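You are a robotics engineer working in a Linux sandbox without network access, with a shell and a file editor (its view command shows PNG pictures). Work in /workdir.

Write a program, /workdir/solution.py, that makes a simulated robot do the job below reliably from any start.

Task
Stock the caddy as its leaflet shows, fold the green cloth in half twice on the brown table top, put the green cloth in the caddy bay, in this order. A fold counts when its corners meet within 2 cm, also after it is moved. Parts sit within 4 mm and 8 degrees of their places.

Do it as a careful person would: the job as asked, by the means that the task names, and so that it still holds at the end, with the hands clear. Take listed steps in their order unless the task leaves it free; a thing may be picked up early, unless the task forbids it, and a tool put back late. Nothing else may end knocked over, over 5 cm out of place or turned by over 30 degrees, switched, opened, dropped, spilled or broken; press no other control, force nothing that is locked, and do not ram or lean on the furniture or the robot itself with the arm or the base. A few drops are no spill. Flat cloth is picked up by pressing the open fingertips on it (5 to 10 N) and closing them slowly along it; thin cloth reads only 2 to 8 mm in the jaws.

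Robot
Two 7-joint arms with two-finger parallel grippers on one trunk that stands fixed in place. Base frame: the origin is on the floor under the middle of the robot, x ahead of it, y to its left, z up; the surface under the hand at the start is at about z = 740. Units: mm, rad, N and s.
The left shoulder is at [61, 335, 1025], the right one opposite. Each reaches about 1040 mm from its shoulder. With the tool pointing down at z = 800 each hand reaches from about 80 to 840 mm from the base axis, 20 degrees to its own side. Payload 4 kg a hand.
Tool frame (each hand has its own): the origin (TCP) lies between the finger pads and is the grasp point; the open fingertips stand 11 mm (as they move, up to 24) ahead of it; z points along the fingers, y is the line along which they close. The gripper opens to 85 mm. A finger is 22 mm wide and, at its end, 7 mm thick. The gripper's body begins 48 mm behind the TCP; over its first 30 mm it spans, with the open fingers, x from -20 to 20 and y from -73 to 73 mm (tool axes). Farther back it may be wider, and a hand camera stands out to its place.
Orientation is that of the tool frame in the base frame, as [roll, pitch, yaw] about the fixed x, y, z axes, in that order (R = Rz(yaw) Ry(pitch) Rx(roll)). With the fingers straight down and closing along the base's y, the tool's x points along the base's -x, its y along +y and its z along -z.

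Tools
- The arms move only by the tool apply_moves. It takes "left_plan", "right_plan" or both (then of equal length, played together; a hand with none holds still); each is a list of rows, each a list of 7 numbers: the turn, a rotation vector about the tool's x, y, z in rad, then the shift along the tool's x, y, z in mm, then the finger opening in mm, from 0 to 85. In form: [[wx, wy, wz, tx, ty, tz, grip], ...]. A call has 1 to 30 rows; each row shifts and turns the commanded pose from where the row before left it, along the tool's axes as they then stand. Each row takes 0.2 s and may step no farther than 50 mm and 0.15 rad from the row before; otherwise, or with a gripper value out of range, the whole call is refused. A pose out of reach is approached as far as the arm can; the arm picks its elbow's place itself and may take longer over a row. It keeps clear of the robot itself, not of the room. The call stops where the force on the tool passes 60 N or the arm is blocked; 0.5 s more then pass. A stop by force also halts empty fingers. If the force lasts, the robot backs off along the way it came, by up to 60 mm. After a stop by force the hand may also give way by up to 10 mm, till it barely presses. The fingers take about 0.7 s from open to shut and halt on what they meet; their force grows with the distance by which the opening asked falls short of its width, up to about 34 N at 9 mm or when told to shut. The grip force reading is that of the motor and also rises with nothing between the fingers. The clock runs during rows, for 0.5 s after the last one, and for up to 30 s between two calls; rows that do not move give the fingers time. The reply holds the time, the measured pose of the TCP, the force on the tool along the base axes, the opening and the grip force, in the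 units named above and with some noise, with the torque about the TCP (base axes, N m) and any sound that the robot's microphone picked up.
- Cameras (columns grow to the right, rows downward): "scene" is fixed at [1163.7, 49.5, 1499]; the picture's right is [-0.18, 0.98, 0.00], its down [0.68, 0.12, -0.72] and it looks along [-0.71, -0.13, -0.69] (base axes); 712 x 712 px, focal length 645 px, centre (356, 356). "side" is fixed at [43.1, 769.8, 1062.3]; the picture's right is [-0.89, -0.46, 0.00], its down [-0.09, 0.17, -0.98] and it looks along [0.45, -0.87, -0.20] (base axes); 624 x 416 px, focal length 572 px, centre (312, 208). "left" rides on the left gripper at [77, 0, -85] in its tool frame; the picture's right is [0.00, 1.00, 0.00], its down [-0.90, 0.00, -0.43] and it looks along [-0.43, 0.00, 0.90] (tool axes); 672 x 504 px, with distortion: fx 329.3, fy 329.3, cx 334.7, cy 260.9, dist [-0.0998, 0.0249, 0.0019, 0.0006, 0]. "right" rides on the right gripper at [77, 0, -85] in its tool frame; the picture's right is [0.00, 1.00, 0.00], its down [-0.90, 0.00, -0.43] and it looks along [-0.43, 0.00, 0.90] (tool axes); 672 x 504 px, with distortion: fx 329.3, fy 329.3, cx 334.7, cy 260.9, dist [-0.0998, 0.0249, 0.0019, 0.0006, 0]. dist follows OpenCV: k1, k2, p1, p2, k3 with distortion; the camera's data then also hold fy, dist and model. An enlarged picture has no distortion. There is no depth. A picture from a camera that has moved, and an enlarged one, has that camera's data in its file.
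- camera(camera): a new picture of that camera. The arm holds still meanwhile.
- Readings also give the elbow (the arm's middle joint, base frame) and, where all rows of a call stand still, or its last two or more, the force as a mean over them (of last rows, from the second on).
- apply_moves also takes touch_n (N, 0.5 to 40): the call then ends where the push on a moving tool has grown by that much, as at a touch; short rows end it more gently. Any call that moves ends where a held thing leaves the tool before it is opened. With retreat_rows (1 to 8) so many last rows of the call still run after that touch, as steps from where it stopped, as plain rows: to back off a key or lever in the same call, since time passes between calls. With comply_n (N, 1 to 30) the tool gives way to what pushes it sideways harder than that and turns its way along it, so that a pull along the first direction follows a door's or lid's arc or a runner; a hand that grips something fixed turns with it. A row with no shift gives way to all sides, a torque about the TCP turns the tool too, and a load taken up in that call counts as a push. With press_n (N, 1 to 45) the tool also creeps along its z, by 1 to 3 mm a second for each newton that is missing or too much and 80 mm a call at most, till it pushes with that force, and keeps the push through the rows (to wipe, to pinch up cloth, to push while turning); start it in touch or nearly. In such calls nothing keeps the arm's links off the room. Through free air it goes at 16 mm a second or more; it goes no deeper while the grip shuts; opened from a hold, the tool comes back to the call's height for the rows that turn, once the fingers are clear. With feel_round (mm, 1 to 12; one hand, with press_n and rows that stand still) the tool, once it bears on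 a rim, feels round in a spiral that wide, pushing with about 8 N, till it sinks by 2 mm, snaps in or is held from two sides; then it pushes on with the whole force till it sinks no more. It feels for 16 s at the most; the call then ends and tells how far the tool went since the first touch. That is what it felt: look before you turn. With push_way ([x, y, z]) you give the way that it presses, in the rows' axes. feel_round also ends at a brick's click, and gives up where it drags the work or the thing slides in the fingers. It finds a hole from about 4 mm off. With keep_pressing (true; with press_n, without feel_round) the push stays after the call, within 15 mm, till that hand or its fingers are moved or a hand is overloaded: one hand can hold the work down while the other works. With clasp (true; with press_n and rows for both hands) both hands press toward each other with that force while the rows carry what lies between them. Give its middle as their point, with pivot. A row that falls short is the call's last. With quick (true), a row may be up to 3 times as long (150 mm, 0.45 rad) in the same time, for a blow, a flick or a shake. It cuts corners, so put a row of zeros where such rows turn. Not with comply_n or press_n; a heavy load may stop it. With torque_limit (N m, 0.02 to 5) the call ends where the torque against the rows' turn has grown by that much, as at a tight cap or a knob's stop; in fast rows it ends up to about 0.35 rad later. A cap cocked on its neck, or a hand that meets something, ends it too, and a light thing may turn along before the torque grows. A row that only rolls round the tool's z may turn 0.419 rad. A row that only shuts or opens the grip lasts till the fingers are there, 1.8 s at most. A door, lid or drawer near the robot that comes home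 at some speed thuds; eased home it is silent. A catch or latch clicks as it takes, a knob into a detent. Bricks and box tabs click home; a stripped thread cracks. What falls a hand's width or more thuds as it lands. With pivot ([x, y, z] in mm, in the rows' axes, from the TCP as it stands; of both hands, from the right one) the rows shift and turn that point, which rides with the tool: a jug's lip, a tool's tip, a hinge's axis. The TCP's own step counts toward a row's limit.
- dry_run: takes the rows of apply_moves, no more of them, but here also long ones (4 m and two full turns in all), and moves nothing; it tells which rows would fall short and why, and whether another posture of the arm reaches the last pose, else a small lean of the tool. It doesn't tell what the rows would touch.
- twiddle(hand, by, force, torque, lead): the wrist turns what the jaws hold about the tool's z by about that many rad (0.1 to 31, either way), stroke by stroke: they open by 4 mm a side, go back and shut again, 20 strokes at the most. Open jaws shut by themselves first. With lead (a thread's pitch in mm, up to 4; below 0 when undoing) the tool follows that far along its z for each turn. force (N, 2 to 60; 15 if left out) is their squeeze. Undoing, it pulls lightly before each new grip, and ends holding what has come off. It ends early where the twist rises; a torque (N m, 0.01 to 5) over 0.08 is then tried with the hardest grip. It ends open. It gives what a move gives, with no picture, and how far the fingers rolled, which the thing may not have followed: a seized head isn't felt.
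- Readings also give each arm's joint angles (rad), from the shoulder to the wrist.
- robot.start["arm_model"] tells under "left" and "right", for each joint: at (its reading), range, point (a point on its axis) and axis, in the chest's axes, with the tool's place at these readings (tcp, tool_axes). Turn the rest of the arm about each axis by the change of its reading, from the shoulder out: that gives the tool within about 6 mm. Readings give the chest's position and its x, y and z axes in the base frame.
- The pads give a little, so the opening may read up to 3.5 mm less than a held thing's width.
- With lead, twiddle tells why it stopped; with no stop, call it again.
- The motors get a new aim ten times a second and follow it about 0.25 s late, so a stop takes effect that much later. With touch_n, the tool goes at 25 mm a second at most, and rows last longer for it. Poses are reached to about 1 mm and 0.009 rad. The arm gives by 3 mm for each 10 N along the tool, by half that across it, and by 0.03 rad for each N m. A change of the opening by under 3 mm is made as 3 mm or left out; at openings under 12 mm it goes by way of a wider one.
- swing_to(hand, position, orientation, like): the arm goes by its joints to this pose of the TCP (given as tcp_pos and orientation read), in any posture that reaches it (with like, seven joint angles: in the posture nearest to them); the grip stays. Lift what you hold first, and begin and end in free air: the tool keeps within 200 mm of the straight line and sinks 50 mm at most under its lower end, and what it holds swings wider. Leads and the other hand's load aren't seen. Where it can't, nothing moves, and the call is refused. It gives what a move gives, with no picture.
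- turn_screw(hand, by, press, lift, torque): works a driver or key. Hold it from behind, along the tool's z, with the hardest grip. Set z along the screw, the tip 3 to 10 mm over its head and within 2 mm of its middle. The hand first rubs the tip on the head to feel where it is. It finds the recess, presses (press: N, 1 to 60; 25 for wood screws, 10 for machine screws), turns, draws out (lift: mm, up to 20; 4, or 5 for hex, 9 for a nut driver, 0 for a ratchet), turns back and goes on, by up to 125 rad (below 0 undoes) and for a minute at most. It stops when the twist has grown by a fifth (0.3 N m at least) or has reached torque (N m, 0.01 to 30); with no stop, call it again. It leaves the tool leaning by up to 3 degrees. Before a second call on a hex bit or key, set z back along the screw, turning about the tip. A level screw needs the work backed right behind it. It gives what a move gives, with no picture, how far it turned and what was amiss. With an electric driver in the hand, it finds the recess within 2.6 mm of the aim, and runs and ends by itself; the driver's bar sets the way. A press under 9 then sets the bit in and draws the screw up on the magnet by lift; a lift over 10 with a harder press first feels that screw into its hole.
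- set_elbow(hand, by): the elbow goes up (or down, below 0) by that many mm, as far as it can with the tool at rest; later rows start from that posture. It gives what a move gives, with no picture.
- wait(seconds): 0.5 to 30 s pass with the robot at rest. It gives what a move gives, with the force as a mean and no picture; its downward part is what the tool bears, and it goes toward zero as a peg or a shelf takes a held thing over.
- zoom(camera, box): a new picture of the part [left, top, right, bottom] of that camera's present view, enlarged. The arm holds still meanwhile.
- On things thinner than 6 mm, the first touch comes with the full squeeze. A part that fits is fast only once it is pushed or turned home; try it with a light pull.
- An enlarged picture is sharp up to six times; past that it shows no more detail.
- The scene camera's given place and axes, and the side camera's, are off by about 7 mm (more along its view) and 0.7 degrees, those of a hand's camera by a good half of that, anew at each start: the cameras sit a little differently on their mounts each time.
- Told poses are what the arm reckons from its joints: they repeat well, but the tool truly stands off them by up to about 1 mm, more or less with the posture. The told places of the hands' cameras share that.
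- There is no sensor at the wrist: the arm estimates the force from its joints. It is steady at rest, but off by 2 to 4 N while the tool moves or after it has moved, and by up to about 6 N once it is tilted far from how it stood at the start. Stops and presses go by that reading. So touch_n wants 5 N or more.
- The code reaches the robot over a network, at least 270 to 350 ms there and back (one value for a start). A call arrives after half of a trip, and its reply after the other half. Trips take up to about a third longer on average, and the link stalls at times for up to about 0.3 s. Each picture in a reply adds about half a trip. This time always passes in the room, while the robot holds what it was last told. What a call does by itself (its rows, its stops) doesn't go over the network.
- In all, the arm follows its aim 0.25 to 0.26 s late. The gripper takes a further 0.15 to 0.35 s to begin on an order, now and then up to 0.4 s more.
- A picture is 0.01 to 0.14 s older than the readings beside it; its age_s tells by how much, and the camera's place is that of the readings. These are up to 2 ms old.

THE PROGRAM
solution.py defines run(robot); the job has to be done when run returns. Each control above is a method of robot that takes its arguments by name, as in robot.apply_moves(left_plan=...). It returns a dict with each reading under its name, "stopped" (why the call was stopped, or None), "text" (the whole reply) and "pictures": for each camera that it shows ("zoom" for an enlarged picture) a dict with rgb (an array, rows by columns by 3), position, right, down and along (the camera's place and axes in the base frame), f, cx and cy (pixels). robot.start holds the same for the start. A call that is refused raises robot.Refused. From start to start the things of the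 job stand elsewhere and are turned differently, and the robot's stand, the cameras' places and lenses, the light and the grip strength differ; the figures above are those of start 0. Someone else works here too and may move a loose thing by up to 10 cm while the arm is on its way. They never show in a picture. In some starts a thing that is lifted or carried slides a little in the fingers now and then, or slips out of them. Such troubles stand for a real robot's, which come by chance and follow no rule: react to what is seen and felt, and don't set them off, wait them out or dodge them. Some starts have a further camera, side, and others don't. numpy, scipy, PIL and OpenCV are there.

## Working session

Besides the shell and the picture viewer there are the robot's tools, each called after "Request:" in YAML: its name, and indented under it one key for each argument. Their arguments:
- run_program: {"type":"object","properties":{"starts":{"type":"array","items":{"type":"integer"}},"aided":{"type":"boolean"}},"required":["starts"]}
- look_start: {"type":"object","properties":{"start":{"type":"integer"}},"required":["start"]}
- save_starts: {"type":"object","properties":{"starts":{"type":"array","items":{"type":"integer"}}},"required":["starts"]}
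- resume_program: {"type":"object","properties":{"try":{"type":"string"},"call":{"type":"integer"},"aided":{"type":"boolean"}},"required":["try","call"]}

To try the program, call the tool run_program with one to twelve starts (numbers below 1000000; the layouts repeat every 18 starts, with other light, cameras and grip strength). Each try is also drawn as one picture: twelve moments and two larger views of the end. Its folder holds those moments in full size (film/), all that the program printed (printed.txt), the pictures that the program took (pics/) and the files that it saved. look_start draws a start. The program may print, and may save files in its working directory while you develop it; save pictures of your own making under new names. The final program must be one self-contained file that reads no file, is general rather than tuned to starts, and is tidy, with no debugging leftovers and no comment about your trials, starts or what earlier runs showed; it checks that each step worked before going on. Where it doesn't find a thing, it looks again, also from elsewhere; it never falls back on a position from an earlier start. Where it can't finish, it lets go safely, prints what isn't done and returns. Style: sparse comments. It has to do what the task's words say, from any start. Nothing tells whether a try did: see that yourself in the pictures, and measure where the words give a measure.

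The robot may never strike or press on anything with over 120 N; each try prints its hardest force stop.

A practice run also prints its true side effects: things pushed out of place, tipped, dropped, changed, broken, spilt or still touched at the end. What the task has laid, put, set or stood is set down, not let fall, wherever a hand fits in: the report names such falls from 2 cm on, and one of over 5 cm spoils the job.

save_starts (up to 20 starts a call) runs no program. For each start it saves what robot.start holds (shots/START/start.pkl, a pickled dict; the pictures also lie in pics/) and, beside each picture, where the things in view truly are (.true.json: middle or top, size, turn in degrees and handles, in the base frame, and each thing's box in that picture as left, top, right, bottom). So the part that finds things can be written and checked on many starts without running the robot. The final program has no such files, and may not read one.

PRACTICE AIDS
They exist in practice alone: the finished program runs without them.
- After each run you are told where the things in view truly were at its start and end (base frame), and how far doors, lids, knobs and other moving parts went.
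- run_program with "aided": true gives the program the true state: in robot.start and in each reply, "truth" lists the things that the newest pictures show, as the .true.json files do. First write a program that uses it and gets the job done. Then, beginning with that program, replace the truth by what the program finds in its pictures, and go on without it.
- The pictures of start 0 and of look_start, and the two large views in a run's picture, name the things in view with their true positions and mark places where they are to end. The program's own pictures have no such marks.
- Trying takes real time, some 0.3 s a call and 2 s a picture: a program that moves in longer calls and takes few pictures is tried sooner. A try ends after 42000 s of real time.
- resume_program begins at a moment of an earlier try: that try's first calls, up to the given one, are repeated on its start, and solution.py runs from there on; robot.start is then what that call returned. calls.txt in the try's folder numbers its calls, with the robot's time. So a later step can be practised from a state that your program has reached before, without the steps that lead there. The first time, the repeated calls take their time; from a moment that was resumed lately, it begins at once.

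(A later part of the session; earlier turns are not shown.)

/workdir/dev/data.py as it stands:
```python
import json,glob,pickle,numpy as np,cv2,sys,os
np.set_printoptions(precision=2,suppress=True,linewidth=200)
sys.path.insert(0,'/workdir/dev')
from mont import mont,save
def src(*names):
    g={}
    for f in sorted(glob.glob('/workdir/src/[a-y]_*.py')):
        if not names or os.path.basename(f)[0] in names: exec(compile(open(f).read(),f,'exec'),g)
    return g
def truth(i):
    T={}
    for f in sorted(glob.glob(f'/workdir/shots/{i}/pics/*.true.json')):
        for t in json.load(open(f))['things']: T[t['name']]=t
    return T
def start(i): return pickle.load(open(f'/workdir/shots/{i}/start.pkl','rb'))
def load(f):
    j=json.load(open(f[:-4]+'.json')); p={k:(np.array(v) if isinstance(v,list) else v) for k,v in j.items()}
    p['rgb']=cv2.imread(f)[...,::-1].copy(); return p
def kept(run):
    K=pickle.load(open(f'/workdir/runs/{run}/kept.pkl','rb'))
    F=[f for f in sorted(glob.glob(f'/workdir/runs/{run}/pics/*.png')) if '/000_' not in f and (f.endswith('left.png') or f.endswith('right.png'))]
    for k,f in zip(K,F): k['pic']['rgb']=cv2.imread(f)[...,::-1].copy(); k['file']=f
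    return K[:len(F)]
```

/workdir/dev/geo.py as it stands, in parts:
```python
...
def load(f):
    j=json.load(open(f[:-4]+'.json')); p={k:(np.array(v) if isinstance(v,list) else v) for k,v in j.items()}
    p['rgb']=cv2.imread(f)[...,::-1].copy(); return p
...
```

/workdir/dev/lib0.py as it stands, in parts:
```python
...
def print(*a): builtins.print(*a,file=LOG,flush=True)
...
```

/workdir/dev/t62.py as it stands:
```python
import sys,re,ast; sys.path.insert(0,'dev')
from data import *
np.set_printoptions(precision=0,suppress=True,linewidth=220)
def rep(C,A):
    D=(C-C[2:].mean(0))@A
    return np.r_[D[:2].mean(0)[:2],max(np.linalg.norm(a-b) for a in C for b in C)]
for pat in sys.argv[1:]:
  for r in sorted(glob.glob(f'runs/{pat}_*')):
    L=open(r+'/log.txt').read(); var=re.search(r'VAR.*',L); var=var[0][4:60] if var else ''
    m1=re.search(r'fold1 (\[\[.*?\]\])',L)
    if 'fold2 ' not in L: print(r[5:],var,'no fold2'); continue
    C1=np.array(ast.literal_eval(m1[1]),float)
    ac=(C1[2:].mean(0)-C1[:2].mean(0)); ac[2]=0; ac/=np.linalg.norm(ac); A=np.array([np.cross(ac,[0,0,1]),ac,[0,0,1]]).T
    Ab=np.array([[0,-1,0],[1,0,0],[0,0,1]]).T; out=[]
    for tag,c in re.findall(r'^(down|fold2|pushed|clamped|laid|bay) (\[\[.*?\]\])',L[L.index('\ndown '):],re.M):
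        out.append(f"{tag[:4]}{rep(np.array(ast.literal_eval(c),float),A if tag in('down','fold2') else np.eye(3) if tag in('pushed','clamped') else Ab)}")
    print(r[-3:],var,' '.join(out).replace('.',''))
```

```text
truly, parts that move: white mailer right inner wall turns from 90 (shut) to 0 (open) degrees: 0 at the start, 0 to 0 on the way, 0 at the end; white mailer right wall top turns from 90 (shut) to 0 (open) degrees: 0 at the start, 0 to 0 on the way, 0 at the end; white mailer right outer wall turns from 90 (shut) to 0 (open) degrees: -0 at the start, -0 to -0 on the way, -0 at the end; white mailer right back ear turns from 90 (shut) to 0 (open) degrees: 0 at the start, 0 to 0 on the way, 0 at the end; white mailer right front ear turns from 90 (shut) to 0 (open) degrees: -0 at the start, -0 to -0 on the way, -0 at the end; white mailer front wall turns from 90 (shut) to 0 (open) degrees: 0 at the start, 0 to 0 on the way, 0 at the end; white mailer left front ear turns from 90 (shut) to 0 (open) degrees: -0 at the start, -0 to -0 on the way, -0 at the end; white mailer back wall turns from 90 (shut) to 0 (open) degrees: -0 at the start, -0 to -0 on the way, -0 at the end

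start 391: the program ran to its end; ended at 327 s after 161 calls; force stops 0; side effects: none; picture: runs/043_start391/film.png
truly, at the start (base frame, mm): blue caddy middle [600.0, -366.0, 773.0], turned -93.0 degrees; filler tub middle [566.0, -213.0, 761.0], turned -97.0 degrees; roller sleeve middle [642.0, -174.0, 778.0], turned 138.0 degrees; stain bottle middle [476.0, -198.0, 773.0], turned 135.0 degrees; green cloth middle [586.0, 109.0, 741.0], its own corners [[454.0, -101.0, 741.0], [756.0, -57.0, 741.0], [711.0, 305.0, 741.0], [409.0, 261.0, 741.0]], 100% lying open; brown table top top [730.0, 175.0, 740.0], turned -90.0 degrees; caddy bay top [635.0, -368.0, 746.0], turned -93.0 degrees
truly, at the end (base frame, mm): blue caddy middle [600.0, -366.0, 773.0], turned -93.0 degrees; filler tub middle [476.0, -299.0, 767.0], turned -137.0 degrees; roller sleeve middle [472.0, -366.0, 800.0], turned 120.0 degrees; stain bottle middle [471.0, -422.0, 779.0], turned -154.0 degrees; green cloth middle [637.0, -377.0, 757.0], its own corners [[724.0, -307.0, 747.0], [716.0, -312.0, 750.0], [709.0, -306.0, 747.0], [704.0, -306.0, 749.0]], 21% lying open; brown table top top [730.0, 175.0, 740.0], turned -90.0 degrees; caddy bay top [635.0, -368.0, 746.0], turned -93.0 degrees; white mailer front wall middle [454.0, 520.0, 741.0], turned to 0.0 degrees (shut 90.0, open 0.0); white mailer right front ear middle [455.0, 410.0, 741.0], turned to -0.0 degrees (shut 90.0, open 0.0); white mailer middle [540.0, 520.0, 741.0], turned -90.0 degrees; white mailer left front ear middle [455.0, 630.0, 741.0], turned to -0.0 degrees (shut 90.0, open 0.0); white mailer right outer wall middle [540.0, 402.0, 741.0], turned to -0.0 degrees (shut 90.0, open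 0.0); white mailer right wall top middle [540.0, 369.0, 741.0], turned to 0.0 degrees (shut 90.0, open 0.0); white mailer right inner wall middle [540.0, 337.0, 741.0], turned to 0.0 degrees (shut 90.0, open 0.0); white mailer left outer wall middle [540.0, 638.0, 741.0], turned to -0.0 degrees (shut 90.0, open 0.0); white mailer back wall middle [626.0, 520.0, 741.0], turned to -0.0 degrees (shut 90.0, open 0.0)
truly, parts that move: white mailer front wall turns from 90 (shut) to 0 (open) degrees: 0 at the start, 0 to 0 on the way, 0 at the end; white mailer right front ear turns from 90 (shut) to 0 (open) degrees: -0 at the start, -0 to -0 on the way, -0 at the end; white mailer right outer wall turns from 90 (shut) to 0 (open) degrees: -0 at the start, -0 to -0 on the way, -0 at the end; white mailer right wall top turns from 90 (shut) to 0 (open) degrees: 0 at the start, 0 to 0 on the way, 0 at the end; white mailer right inner wall turns from 90 (shut) to 0 (open) degrees: 0 at the start, 0 to 0 on the way, 0 at the end; white mailer left outer wall turns from 90 (shut) to 0 (open) degrees: -0 at the start, -0 to -0 on the way, -0 at the end; white mailer back wall turns from 90 (shut) to 0 (open) degrees: -0 at the start, -0 to -0 on the way, -0 at the end; white mailer right back ear turns from 90 (shut) to 0 (open) degrees: 0 at the start, 0 to 0 on the way, 0 at the end

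start 392: the program ran to its end; ended at 332 s after 157 calls; force stops 0; side effects: none; picture: runs/043_start392/film.png
truly, at the start (base frame, mm): blue caddy middle [668.0, -265.0, 773.0], turned -90.0 degrees; filler tub middle [498.0, -110.0, 761.0], turned -163.0 degrees; roller sleeve middle [829.0, -106.0, 778.0], turned -6.0 degrees; stain bottle middle [622.0, -122.0, 773.0], turned 12.0 degrees; green cloth middle [609.0, 202.0, 741.0], its own corners [[465.0, 0.0, 741.0], [769.0, 27.0, 741.0], [745.0, 391.0, 741.0], [441.0, 364.0, 741.0]], 100% lying open; brown table top top [780.0, 275.0, 740.0], turned -90.0 degrees; caddy bay top [703.0, -266.0, 746.0], turned -90.0 degrees
truly, at the end (base frame, mm): blue caddy middle [668.0, -265.0, 773.0], turned -90.0 degrees; filler tub middle [541.0, -205.0, 767.0], turned 114.0 degrees; roller sleeve middle [541.0, -271.0, 800.0], turned -22.0 degrees; stain bottle middle [540.0, -327.0, 779.0], turned 27.0 degrees; green cloth middle [708.0, -267.0, 760.0], its own corners [[796.0, -216.0, 747.0], [785.0, -214.0, 751.0], [788.0, -213.0, 747.0], [784.0, -209.0, 748.0]], 17% lying open; brown table top top [780.0, 275.0, 740.0], turned -90.0 degrees; caddy bay top [703.0, -266.0, 746.0], turned -90.0 degrees; white mailer right front ear middle [505.0, 510.0, 741.0], turned to -0.0 degrees (shut 90.0, open 0.0); white mailer front wall middle [504.0, 620.0, 741.0], turned to 0.0 degrees (shut 90.0, open 0.0); white mailer right wall top middle [590.0, 469.0, 741.0], turned to 0.0 degrees (shut 90.0, open 0.0); white mailer right outer wall middle [590.0, 502.0, 741.0], turned to -0.0 degrees (shut 90.0, open 0.0); white mailer right inner wall middle [590.0, 437.0, 741.0], turned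 to 0.0 degrees (shut 90.0, open 0.0); white mailer middle [590.0, 620.0, 741.0], turned -90.0 degrees; white mailer left front ear middle [505.0, 730.0, 741.0], turned to -0.0 degrees (shut 90.0, open 0.0); white mailer right back ear middle [674.0, 510.0, 741.0], turned to 0.0 degrees (shut 90.0, open 0.0); white mailer back wall middle [676.0, 620.0, 741.0], turned to -0.0 degrees (shut 90.0, open 0.0)
truly, parts that move: white mailer right front ear turns from 90 (shut) to 0 (open) degrees: -0 at the start, -0 to -0 on the way, -0 at the end; white mailer front wall turns from 90 (shut) to 0 (open) degrees: 0 at the start, 0 to 0 on the way, 0 at the end; white mailer right wall top turns from 90 (shut) to 0 (open) degrees: 0 at the start, 0 to 0 on the way, 0 at the end; white mailer right outer wall turns from 90 (shut) to 0 (open) degrees: -0 at the start, -0 to -0 on the way, -0 at the end; white mailer right inner wall turns from 90 (shut) to 0 (open) degrees: 0 at the start, 0 to 0 on the way, 0 at the end; white mailer left front ear turns from 90 (shut) to 0 (open) degrees: -0 at the start, -0 to -0 on the way, -0 at the end; white mailer right back ear turns from 90 (shut) to 0 (open) degrees: 0 at the start, 0 to 0 on the way, 0 at the end; white mailer back wall turns from 90 (shut) to 0 (open) degrees: -0 at the start, -0 to -0 on the way, -0 at the end
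Stopped, because the cloth does not lie neatly in the bay. Not done: lay it in the bay.

start 393: the program ran to its end; ended at 408 s after 197 calls; force stops 0; side effects: none; picture: runs/043_start393/film.png
truly, at the start (base frame, mm): blue caddy middle [571.0, -253.0, 773.0], turned 90.0 degrees; filler tub middle [468.0, -81.0, 761.0], turned -104.0 degrees; roller sleeve middle [541.0, -69.0, 778.0], turned 39.0 degrees; stain bottle middle [703.0, -9.0, 774.0], turned -43.0 degrees; green cloth middle [593.0, 180.0, 741.0], its own corners [[430.0, -8.0, 741.0], [734.0, -10.0, 741.0], [745.0, 354.0, 741.0], [442.0, 357.0, 741.0]], 100% lying open; brown table top top [680.0, 275.0, 740.0], turned -90.0 degrees; caddy bay top [536.0, -253.0, 746.0], turned 90.0 degrees
truly, at the end (base frame, mm): blue caddy middle [571.0, -253.0, 773.0], turned 90.0 degrees; filler tub middle [698.0, -313.0, 767.0], turned 1.0 degrees; roller sleeve middle [699.0, -247.0, 800.0], turned 165.0 degrees; stain bottle middle [698.0, -192.0, 779.0], turned -157.0 degrees; green cloth middle [359.0, 180.0, 740.0], its own corners [[315.0, 274.0, 702.0], [305.0, 266.0, 705.0], [321.0, 260.0, 703.0], [310.0, 255.0, 703.0]], 23% lying open; brown table top top [680.0, 275.0, 740.0], turned -90.0 degrees; caddy bay top [536.0, -253.0, 746.0], turned 90.0 degrees; white mailer right front ear middle [405.0, 510.0, 741.0], turned to -0.0 degrees (shut 90.0, open 0.0); white mailer right wall top middle [490.0, 469.0, 741.0], turned to 0.0 degrees (shut 90.0, open 0.0); white mailer right outer wall middle [490.0, 502.0, 741.0], turned to -0.0 degrees (shut 90.0, open 0.0); white mailer right inner wall middle [490.0, 437.0, 741.0], turned to 0.0 degrees (shut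 90.0, open 0.0); white mailer front wall middle [404.0, 620.0, 741.0], turned to 0.0 degrees (shut 90.0, open 0.0); white mailer middle [490.0, 620.0, 741.0], turned -90.0 degrees; white mailer right back ear middle [574.0, 510.0, 741.0], turned to 0.0 degrees (shut 90.0, open 0.0); white mailer back wall middle [576.0, 620.0, 741.0], turned to -0.0 degrees (shut 90.0, open 0.0); white mailer left outer wall middle [490.0, 738.0, 741.0], turned to -0.0 degrees (shut 90.0, open 0.0)
truly, parts that move: white mailer right front ear turns from 90 (shut) to 0 (open) degrees: -0 at the start, -0 to -0 on the way, -0 at the end; white mailer right wall top turns from 90 (shut) to 0 (open) degrees: 0 at the start, 0 to 0 on the way, 0 at the end; white mailer right outer wall turns from 90 (shut) to 0 (open) degrees: -0 at the start, -0 to -0 on the way, -0 at the end; white mailer right inner wall turns from 90 (shut) to 0 (open) degrees: 0 at the start, 0 to 0 on the way, 0 at the end; white mailer front wall turns from 90 (shut) to 0 (open) degrees: 0 at the start, 0 to 0 on the way, 0 at the end; white mailer right back ear turns from 90 (shut) to 0 (open) degrees: 0 at the start, 0 to 0 on the way, 0 at the end; white mailer back wall turns from 90 (shut) to 0 (open) degrees: -0 at the start, -0 to -0 on the way, -0 at the end; white mailer left outer wall turns from 90 (shut) to 0 (open) degrees: -0 at the start, -0 to -0 on the way, -0 at the end
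Stopped, because the cloth does not lie in 4 even layers. Not done: lay it in the bay.

start 394: the program ran to its end; ended at 365 s after 180 calls; force stops 0; side effects: none; picture: runs/043_start394/film.png
truly, at the start (base frame, mm): blue caddy middle [568.0, -298.0, 773.0], turned -94.0 degrees; filler tub middle [510.0, -130.0, 761.0], turned 78.0 degrees; roller sleeve middle [750.0, -70.0, 778.0], turned -169.0 degrees; stain bottle middle [730.0, -134.0, 773.0], turned -177.0 degrees; green cloth middle [586.0, 166.0, 741.0], its own corners [[452.0, -43.0, 741.0], [754.0, -1.0, 741.0], [712.0, 361.0, 741.0], [411.0, 318.0, 741.0]], 100% lying open; brown table top top [730.0, 225.0, 740.0], turned -90.0 degrees; caddy bay top [603.0, -301.0, 746.0], turned -94.0 degrees; white mailer right inner wall middle [540.0, 387.0, 741.0], turned to 0.0 degrees (shut 90.0, open 0.0); white mailer right wall top middle [540.0, 419.0, 741.0], turned to 0.0 degrees (shut 90.0, open 0.0); white mailer right outer wall middle [540.0, 452.0, 741.0], turned to -0.0 degrees (shut 90.0, open 0.0); white mailer right front ear middle [455.0, 460.0, 741.0], turned to -0.0 degrees (shut 90.0, open 0.0); white mailer right back ear middle [624.0, 460.0, 741.0], turned to 0.0 degrees (shut 90.0, open 0.0)
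truly, at the end (base frame, mm): blue caddy middle [568.0, -299.0, 773.0], turned -94.0 degrees; filler tub middle [445.0, -231.0, 767.0], turned 57.0 degrees; roller sleeve middle [439.0, -297.0, 800.0], turned -172.0 degrees; stain bottle middle [436.0, -352.0, 779.0], turned 105.0 degrees; green cloth middle [606.0, -307.0, 756.0], its own corners [[692.0, -236.0, 748.0], [686.0, -243.0, 752.0], [685.0, -237.0, 747.0], [680.0, -239.0, 749.0]], 23% lying open; brown table top top [730.0, 225.0, 740.0], turned -90.0 degrees; caddy bay top [603.0, -301.0, 746.0], turned -94.0 degrees; white mailer right front ear middle [455.0, 460.0, 741.0], turned to -0.0 degrees (shut 90.0, open 0.0); white mailer front wall middle [454.0, 570.0, 741.0], turned to 0.0 degrees (shut 90.0, open 0.0); white mailer right outer wall middle [540.0, 452.0, 741.0], turned to -0.0 degrees (shut 90.0, open 0.0); white mailer right wall top middle [540.0, 419.0, 741.0], turned to 0.0 degrees (shut 90.0, open 0.0); white mailer middle [540.0, 570.0, 741.0], turned -90.0 degrees; white mailer right inner wall middle [540.0, 387.0, 741.0], turned to 0.0 degrees (shut 90.0, open 0.0); white mailer left front ear middle [455.0, 680.0, 741.0], turned to -0.0 degrees (shut 90.0, open 0.0); white mailer right back ear middle [624.0, 460.0, 741.0], turned to 0.0 degrees (shut 90.0, open 0.0); white mailer back wall middle [626.0, 570.0, 741.0], turned to -0.0 degrees (shut 90.0, open 0.0)
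truly, parts that move: white mailer right inner wall turns from 90 (shut) to 0 (open) degrees: 0 at the start, 0 to 0 on the way, 0 at the end; white mailer right wall top turns from 90 (shut) to 0 (open) degrees: 0 at the start, 0 to 0 on the way, 0 at the end; white mailer right outer wall turns from 90 (shut) to 0 (open) degrees: -0 at the start, -0 to -0 on the way, -0 at the end; white mailer right front ear turns from 90 (shut) to 0 (open) degrees: -0 at the start, -0 to -0 on the way, -0 at the end; white mailer right back ear turns from 90 (shut) to 0 (open) degrees: 0 at the start, 0 to 0 on the way, 0 at the end; white mailer front wall turns from 90 (shut) to 0 (open) degrees: 0 at the start, 0 to 0 on the way, 0 at the end; white mailer left front ear turns from 90 (shut) to 0 (open) degrees: -0 at the start, -0 to -0 on the way, -0 at the end; white mailer back wall turns from 90 (shut) to 0 (open) degrees: -0 at the start, -0 to -0 on the way, -0 at the end

start 395: the program ran to its end; ended at 312 s after 147 calls; force stops 0; side effects: none; picture: runs/043_start395/film.png
truly, at the start (base frame, mm): blue caddy middle [545.0, -367.0, 773.0], turned -89.0 degrees; filler tub middle [631.0, -197.0, 761.0], turned 122.0 degrees; roller sleeve middle [479.0, -162.0, 778.0], turned -133.0 degrees; stain bottle middle [405.0, -229.0, 773.0], turned -40.0 degrees; green cloth middle [557.0, 68.0, 741.0], its own corners [[380.0, -107.0, 741.0], [684.0, -132.0, 741.0], [722.0, 231.0, 741.0], [418.0, 255.0, 741.0]], 100% lying open; brown table top top [680.0, 175.0, 740.0], turned -90.0 degrees; caddy bay top [580.0, -367.0, 746.0], turned -89.0 degrees
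truly, at the end (base frame, mm): blue caddy middle [545.0, -367.0, 773.0], turned -89.0 degrees; filler tub middle [417.0, -310.0, 767.0], turned 86.0 degrees; roller sleeve middle [418.0, -375.0, 800.0], turned -162.0 degrees; stain bottle middle [419.0, -432.0, 779.0], turned -24.0 degrees; green cloth middle [583.0, -374.0, 757.0], its own corners [[674.0, -313.0, 747.0], [662.0, -312.0, 750.0], [659.0, -306.0, 747.0], [653.0, -307.0, 749.0]], 20% lying open; brown table top top [680.0, 175.0, 740.0], turned -90.0 degrees; caddy bay top [580.0, -367.0, 746.0], turned -89.0 degrees; white mailer front wall middle [404.0, 520.0, 741.0], turned to 0.0 degrees (shut 90.0, open 0.0); white mailer right front ear middle [405.0, 410.0, 741.0], turned to -0.0 degrees (shut 90.0, open 0.0); white mailer middle [490.0, 520.0, 741.0], turned -90.0 degrees; white mailer right outer wall middle [490.0, 402.0, 741.0], turned to -0.0 degrees (shut 90.0, open 0.0); white mailer left front ear middle [405.0, 630.0, 741.0], turned to -0.0 degrees (shut 90.0, open 0.0); white mailer right wall top middle [490.0, 369.0, 741.0], turned to 0.0 degrees (shut 90.0, open 0.0); white mailer right inner wall middle [490.0, 337.0, 741.0], turned to 0.0 degrees (shut 90.0, open 0.0); white mailer left outer wall middle [490.0, 638.0, 741.0], turned to -0.0 degrees (shut 90.0, open 0.0); white mailer back wall middle [576.0, 520.0, 741.0], turned to -0.0 degrees (shut 90.0, open 0.0)
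truly, parts that move: white mailer front wall turns from 90 (shut) to 0 (open) degrees: 0 at the start, 0 to 0 on the way, 0 at the end; white mailer right front ear turns from 90 (shut) to 0 (open) degrees: -0 at the start, -0 to -0 on the way, -0 at the end; white mailer right outer wall turns from 90 (shut) to 0 (open) degrees: -0 at the start, -0 to -0 on the way, -0 at the end; white mailer right wall top turns from 90 (shut) to 0 (open) degrees: 0 at the start, 0 to 0 on the way, 0 at the end; white mailer right inner wall turns from 90 (shut) to 0 (open) degrees: 0 at the start, 0 to 0 on the way, 0 at the end; white mailer left outer wall turns from 90 (shut) to 0 (open) degrees: -0 at the start, -0 to -0 on the way, -0 at the end; white mailer back wall turns from 90 (shut) to 0 (open) degrees: -0 at the start, -0 to -0 on the way, -0 at the end; white mailer right back ear turns from 90 (shut) to 0 (open) degrees: 0 at the start, 0 to 0 on the way, 0 at the end
```

```bash
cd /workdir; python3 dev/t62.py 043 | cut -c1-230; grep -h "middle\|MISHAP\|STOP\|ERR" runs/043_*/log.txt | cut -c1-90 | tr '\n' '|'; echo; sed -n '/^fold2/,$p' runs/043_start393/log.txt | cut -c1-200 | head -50
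```

```text
378 0 6 5 0 down[-4 -4 30] fold[-9  3 12] push[-8  2 13] clam[-6  3 17] laid[10  8 28] bay[-5  2 11]
379 1 9 7 0.15 down[ 9  0 25] fold[ 3  4 10] push[ 1  4 12] push[-1  5 12] clam[ 4  6 13] laid[14  8 33] bay[ 9  8 14]
380 2 6 5 0.3 down[-3 -5 29] fold[-9  1 13] push[-8  2 12] clam[-7  4 16] laid[ 4 -2 20] bay[ 0  4 11]
381 3 9 7 0 down[ 4 -1 34] fold[-4  3 11] push[-3  6 12] clam[-0  8 16] laid[ 2  4 13] bay[ 2  8 15]
382 4 6 5 0.15 down[-1 -3 31] fold[-5  6 12] push[-4  9 16] push[-4  9 16] clam[-2 10 18] laid[ 2  8 18] bay[ 1  8 15]
383 5 9 7 0.3 down[ 9 -2 27] fold[ 2  5 10] push[ 0  6 11] clam[ 2  6 12] laid[12  2 17] bay[12  6 18]
390 12 6 5 0 down[-5 -5 29] fold[-10  -1  15] push[-8  3 13] clam[-7  4 18] laid[ 4  5 19] bay[-4  3 12]
391 13 9 7 0.15 down[ 3  4 28] fold[-3 13 18] push[-2 12 18] clam[-3 14 19] laid[ 1 11 18] bay[ 4 14 20]
392 14 6 5 0.3 down[ 2 -3 27] fold[-4 -0  8] push[-3  4 10] push[-4  5 12] clam[-1  6 12] laid[ 6  3 15] bay[ 4  4 14]
393 15 9 7 0 down[ 1  5 25] fold[-2 10 15] push[-2 11 16] clam[-2 11 17] clam[-2 12 18] push[-0 12 18] push[-2 12 18] clam[-8 14 32] push[-6 12 20]
394 16 6 5 0.15 down[ 2 -5 40] fold[-3  5 11] push[-3  4 11] clam[-2  6 13] laid[ 4  4 16] bay[ 2  6 12]
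395 17 9 7 0.3 down[ 2 -1 29] fold[-6  2 11] push[-1 12 19] clam[-2 14 21] laid[ 8  8 19] bay[ 6 12 22]
  middle 9.067649420179833|  middle 10.42197284893082|  middle 9.102548229231065|ERR Failed('the cloth does not lie neatly in the bay') Traceback (most recent call last):|  middle 8.631035754033144|STOP stopped in row 17 (right hand): the held thing left the tool; the commanded pose is n|MISHAP a move was stopped: stopped in row 17 (right hand): the held thing left the tool; t|  middle 10.642610294695507|  middle 8.615789535325911|ERR Failed('the cloth does not lie neatly in the bay') Traceback (most recent call last):|  middle 9.72187761697416|MISHAP the filler tub is not where it was|  middle 10.96678721816365|  middle 10.328298684814422|ERR Failed('the cloth does not lie neatly in the bay') Traceback (most recent call last):|  middle 11.220323574540524|MISHAP the four layers are not flat in the jaws|MISHAP the four layers are not flat in the jaws|MISHAP the four layers are not flat in the jaws|ERR Failed('the cloth does not lie in 4 even layers') Traceback (most recent call last):|STOP stopped in row 5 (right hand): the held thing left the tool; the commanded pose is no|MISHAP a move was stopped: stopped in row 5 (right hand): the held thing left the tool; th|MISHAP the filler tub is not where it was|  middle 7.602293902828333|  middle 10.230420087584783|
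fold2 [[368, 270, 741], [371, 266, 744], [371, 260, 741], [368, 255, 742]] [ 6  6 15  7 10 12] 779.0 0.26 t 222.8 wall 1299
seen 4 27533 [-11.4 240.7 154.3 229.1 188.7 398.2  35.5 420.9]
seen 4 27568 [-11.7 240.  154.1 229.1 188.5 398.1  35.2 420.9]
NADIR table 32 [515.5, 235.1, 744.0]
STEP lay it in the bay t 244.7 wall 1366
seen 4 27570 [-11.6 240.  154.3 229.  188.5 398.2  35.5 420.8]
  overhang -29.5 -0.2
  slide [-46.8   7.9   0. ] z 754.7 [-1.5  1.2  4.6]
  slid [ 0.4  0.5 10.7] [-1.4  0.8  2.4]
pushed [[310, 271, 731], [309, 268, 741], [312, 262, 733], [310, 255, 735]] [10  8 16 10  9 14] 779.0 0.26 t 258.6 wall 1459
seen 4 27850 [-41.4 238.  122.7 252.5 129.7 425.6 -22.2 422.2]
  overhang 23.5 -0.01
  unmoved 2836 0.99700284 0.0
  jaws 3.8 36.7 [1.2 0.  0.2] [1.6 0.1 1.8] [-24.8 425.3 -19.8 421.3 -20.9 415.3 -20.9 409.3] [ -3.2 382.2 745.5]
clamped [[307, 271, 754], [312, 267, 761], [311, 261, 750], [311, 255, 756]] [ 9  8 17 13 11 13] 779.0 0.26 t 280.4 wall 1555
MISHAP the four layers are not flat in the jaws
seen 4 27963 [-42.2 237.6 121.9 252.  128.8 425.4 -22.8 422.2]
  overhang 24.0 -0.01
  unmoved 2853 0.99571824 0.0
  jaws 3.8 37.4 [-2.1 -2.6  0.2] [1.3 0.1 1.5] [-24.8 426.3 -19.8 421.3 -20.9 415.3 -20.9 409.3] [ -3.2 382.2 745.5]
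clamped [[307, 272, 753], [312, 267, 763], [311, 261, 749], [311, 255, 756]] [12  9 18 15 12 14] 779.0 0.26 t 314.3 wall 1739
MISHAP the four layers are not flat in the jaws
seen 4 28052 [-42.6 237.9 121.7 252.5 128.3 426.4 -23.3 422.6]
  overhang 24.4 -0.01
  slide [-7.3  0.2  0. ] z 755.0 [0.3 2.3 3.1]
  slid [ 1.1  0.3 10.6] [0.1 0.8 4.5]
pushed [[308, 273, 721], [304, 269, 731], [308, 262, 725], [305, 256, 726]] [11  7 18 10 12 14] 779.0 0.26 t 338.7 wall 1909
seen 4 27500 [-48.  238.5 114.8 253.4 121.1 427.3 -23.8 421. ]
  overhang 25.4 -0.01
  slide [-6.3  0.2  0. ] z 754.6 [-1.2  1.6  3.2]
  slid [ 1.2 -0.9 10.4] [1.8 2.1 6. ]
pushed [[309, 272, 714], [299, 267, 724], [308, 261, 716], [304, 255, 718]] [15  7 18 13 11 14] 779.0 0.25 t 351.0 wall 1978
seen 4 26848 [-53.1 238.9 108.9 253.9 113.4 427.5 -25.7 418.1]
  overhang 28.2 -0.01
  unmoved 2827 0.9851709 0.003252299
  jaws 12.8 36.8 [-1.7 -0.6 -1.9] [ 0.3 -0.5 -1.1] [-36.8 423.4 -36.9 417.4 -21.9 407.3 -35.9 405.4] [ -3.1 378.1 745.5]
clamped [[295, 269, 748], [295, 263, 764], [310, 253, 737], [296, 251, 756]] [17 24 20 32 25 14] 779.0 0.26 t 372.5 wall 2061
MISHAP the four layers are not flat in the jaws
seen 4 26613 [-53.5 240.9 108.6 253.6 115.5 427.3 -20.2 418.8]
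  overhang 24.9 -0.01
  slide [-9.9  0.2  0. ] z 754.4 [-2.2  2.3  4.8]
  slid [ 1.7 -0.4 10.3] [0.9 0.4 4.6]
pushed [[315, 274, 702], [305, 266, 705], [321, 260, 703], [310, 255, 703]] [13 12 20 17 15 12] 780.0 0.23 t 396.6 wall 2225
seen 4 22587 [-32.8 245.4  97.  253.2 103.2 428.1 -13.9 419.1]
seen 4 22526 [-32.1 243.8  96.7 253.7 103.2 427.5 -14.2 418.7]
seen 4 22647 [-34.7 244.3  96.9 254.7 103.  427.5 -14.4 419.2]
ERR Failed('the cloth does not lie in 4 even layers') Traceback (most recent call last):
  File "solution.py", line 1565, in run
    step()
    ~~~~^^
```

```bash
cd /workdir; grep -n "caddy \[\|STEP\|STOP\|down \(True\|False\)\|force\|nudge" runs/043_start380/log.txt | cut -c1-150; python3 - <<'E'
import pickle
K=pickle.load(open('runs/043_start380/kept.pkl','rb')); last=None
for i,k in enumerate(K):
    c=k['truth']['blue caddy']; cur=(c['centre'],c.get('turn'))
    if cur!=last: print(i,k['hand'],k['time'],cur); last=cur
E
```

```text
2:STEP find the caddy t 0.0 wall 0
9:STEP seat the filler tub t 27.1 wall 94
18:  caddy [ 0.  -0.7  0. ]
19:  down False [-0.1 -0.3 -0.5] [ 0.5 -0.3  0.3]
22:  caddy [14.3 -4.6  0. ]
31:  caddy [ 0.4 -0.8  0. ]
33:STEP seat the roller sleeve t 83.3 wall 293
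42:  caddy [-0.1 -0.3  0. ]
43:  down False [ 0.3  0.2 -0.3] [0.3 1.  0.8]
44:  caddy [ 0.3 -0.1  0. ]
46:STEP seat the stain bottle t 109.8 wall 386
55:  caddy [0.6 1.9 0. ]
56:  down False [0.6 0.1 0.5] [-0.3  0.8  1.9]
57:  caddy [-0.3 -0.7  0. ]
59:STEP fold the cloth once t 138.5 wall 490
69:STEP fold it again t 204.9 wall 912
82:STEP lay it in the bay t 272.9 wall 1453
102:  force [1.4 3.6 3.4]
0 right 18.4 ([559.0, -338.0, 773.0], None)
7 right 54.7 ([577.0, -321.0, 773.0], None)
```

```bash
cd /workdir; for r in runs/0{25,30,31,38,43}_*; do echo -n "${r:5:3}/${r: -3} "; grep -o "jaws [0-9.]* [0-9.]*" $r/log.txt | cut -c6- | tr '\n' ';'; echo; done | column -c 200; sed -n 9,32p runs/043_start380/log.txt | cut -c1-170; sed -n 14,26p runs/043_start380/calls.txt | cut -c1-220
```

```text
STEP seat the filler tub t 27.1 wall 94
  grasp merit 60
   measure 1.00 0.99 filler pic 3 err [ 1.4 -0.4  0. ] tilt 0 t 33.2
   measure 0.97 0.98 filler pic 4 err [ 1.1 -0.5  0. ] tilt 0 t 35.1
grip filler tub 48.8 21.1 tilt 0.0 yaw 3.4
   measure 1.00 0.99 filler pic 5 err [ 0.4 -0.9  0. ] tilt 0 t 41.6
  route 9 9 48 48 48 48 48 48 48 48 48
  in hand [-0.3  0.   0.2] [ 0. -0. -0.] 0.97 48.8
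   held filler pic 6 err [ 1.2 -0.8 -0.8] tilt 0 t 47.6
  caddy [ 0.  -0.7  0. ]
  down False [-0.1 -0.3 -0.5] [ 0.5 -0.3  0.3]
  caddy None
   sits 0.98 [ 5.  -4.  -0.1] filler pic 7 err [ 0.9 -1.9 -0.1] tilt 0 t 54.7
  caddy [14.3 -4.6  0. ]
    flat filler [0. 0. 1.] 0.98 1.98
    lean filler 1.48 1.49 [-0.1  0.1  1. ]
    flat roller [0. 0. 1.] 0.86 1.52
    flat stain  [-0.3 -0.9  0. ] 0.33 0.35
    lean stain  0 0 None
   spot [0. 0. 1.] filler pic 10 err [ 0.3 -0.9  0. ] tilt 0 t 67.9
   spot [0. 0. 1.] roller pic 10 err [1.9 4.7 0. ] tilt 0 t 67.9
   spot None stain  pic 10 err None tilt 0 t 67.9
  caddy [ 0.4 -0.8  0. ]
   sits 0.95 [ 0.8  0.  -0. ] filler pic 11 err [ 0.9 -1.7 -0. ] tilt 0 t 83.3
14 39.2 s apply_moves
15 41.6 s apply_moves
16 42.0 s camera
17 47.6 s apply_moves
18 48.0 s camera
19 49.5 s apply_moves
20 51.5 s apply_moves
21 53.6 s apply_moves
22 54.7 s apply_moves
23 55.1 s camera
24 56.6 s apply_moves
25 59.4 s apply_moves
26 59.7 s camerabash: column: command not found
```

```bash
cd /workdir; ls; ls src dev | head -150; md5sum solution.py dev/final_042.py; wc -l src/*.py
```

```text
__pycache__
dev
pics
runs
shots
solution.py
src
start0
dev:
a.png
ab.py
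b.png
build.sh
bx.sh
cases.py
chk.py
data.py
e1.py
e2.py
e3.py
e4.py
e5.py
e6.py
e7.py
final.sh
final_032.py
final_042.py
g_fold_017.py
g_fold_020.py
g_fold_021.py
g_fold_022.py
g_fold_030.py
g_fold_033.py
geo.py
kin.py
left.png
lg.py
lib0.py
libx.py
lint.py
mkstate.py
model.py
mont.py
pm.py
pm2.py
pool.py
r042.txt
res.sh
right.png
s312.png
s313.png
scene0.png
scene1.png
sheet.py
shim.py
src_040
src_042
state.py
t1.py
t10.py
t11.py
t12.py
t13.py
t14.py
t15.py
t16.py
t17.py
t18.py
t19.py
t2.py
t20.py
t21.py
t22.py
t23.py
t24.py
t25.py
t26.py
t27.py
t28.py
t29.py
t3.py
t30.py
t31.py
t32.py
t33.py
t34.py
t35.py
t36.py
t37.py
t38.py
t39.py
t4.py
t40.py
t41.py
t42.py
t43.py
t44.py
t45.py
t46.py
t47.py
t48.py
t49.py
t5.py
t50.py
t51.py
t52.py
t53.py
t53_filler.txt
t54.py
t55.py
t55_filler.pkl
t55_roller.pkl
t55_stain.pkl
t56.py
t57.py
t57_filler.pkl
t57_roller.pkl
t57_stain.pkl
t58.py
t59.py
t6.py
t60.pkl
t60.py
t61.py
t62.py
t63.py
t64.py
t65.py
t66.py
t7.py
t8.py
t9.py
tab.py
x1.py
x10.py
x11.py
x12.py
x13.py
x14.py
x15.py
x16.py
x17.py
x2.py
x3.py
x4.py
x5.py
x6.py
x7.py
x8.py
x9.py

src:
a_head.py
b_view.py
c_caddy.py
d_parts.py
d_sheet.py
e_arm.py
4f1a5e151327651eea3dc721014fb925  solution.py
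ceaadef832d6307e5519064ebb31bf5b  dev/final_042.py
   62 src/a_head.py
  132 src/b_view.py
  109 src/c_caddy.py
  199 src/d_parts.py
  128 src/d_sheet.py
  207 src/e_arm.py
  391 src/f_stock.py
  323 src/g_fold.py
   22 src/h_main.py
 1573 total
```

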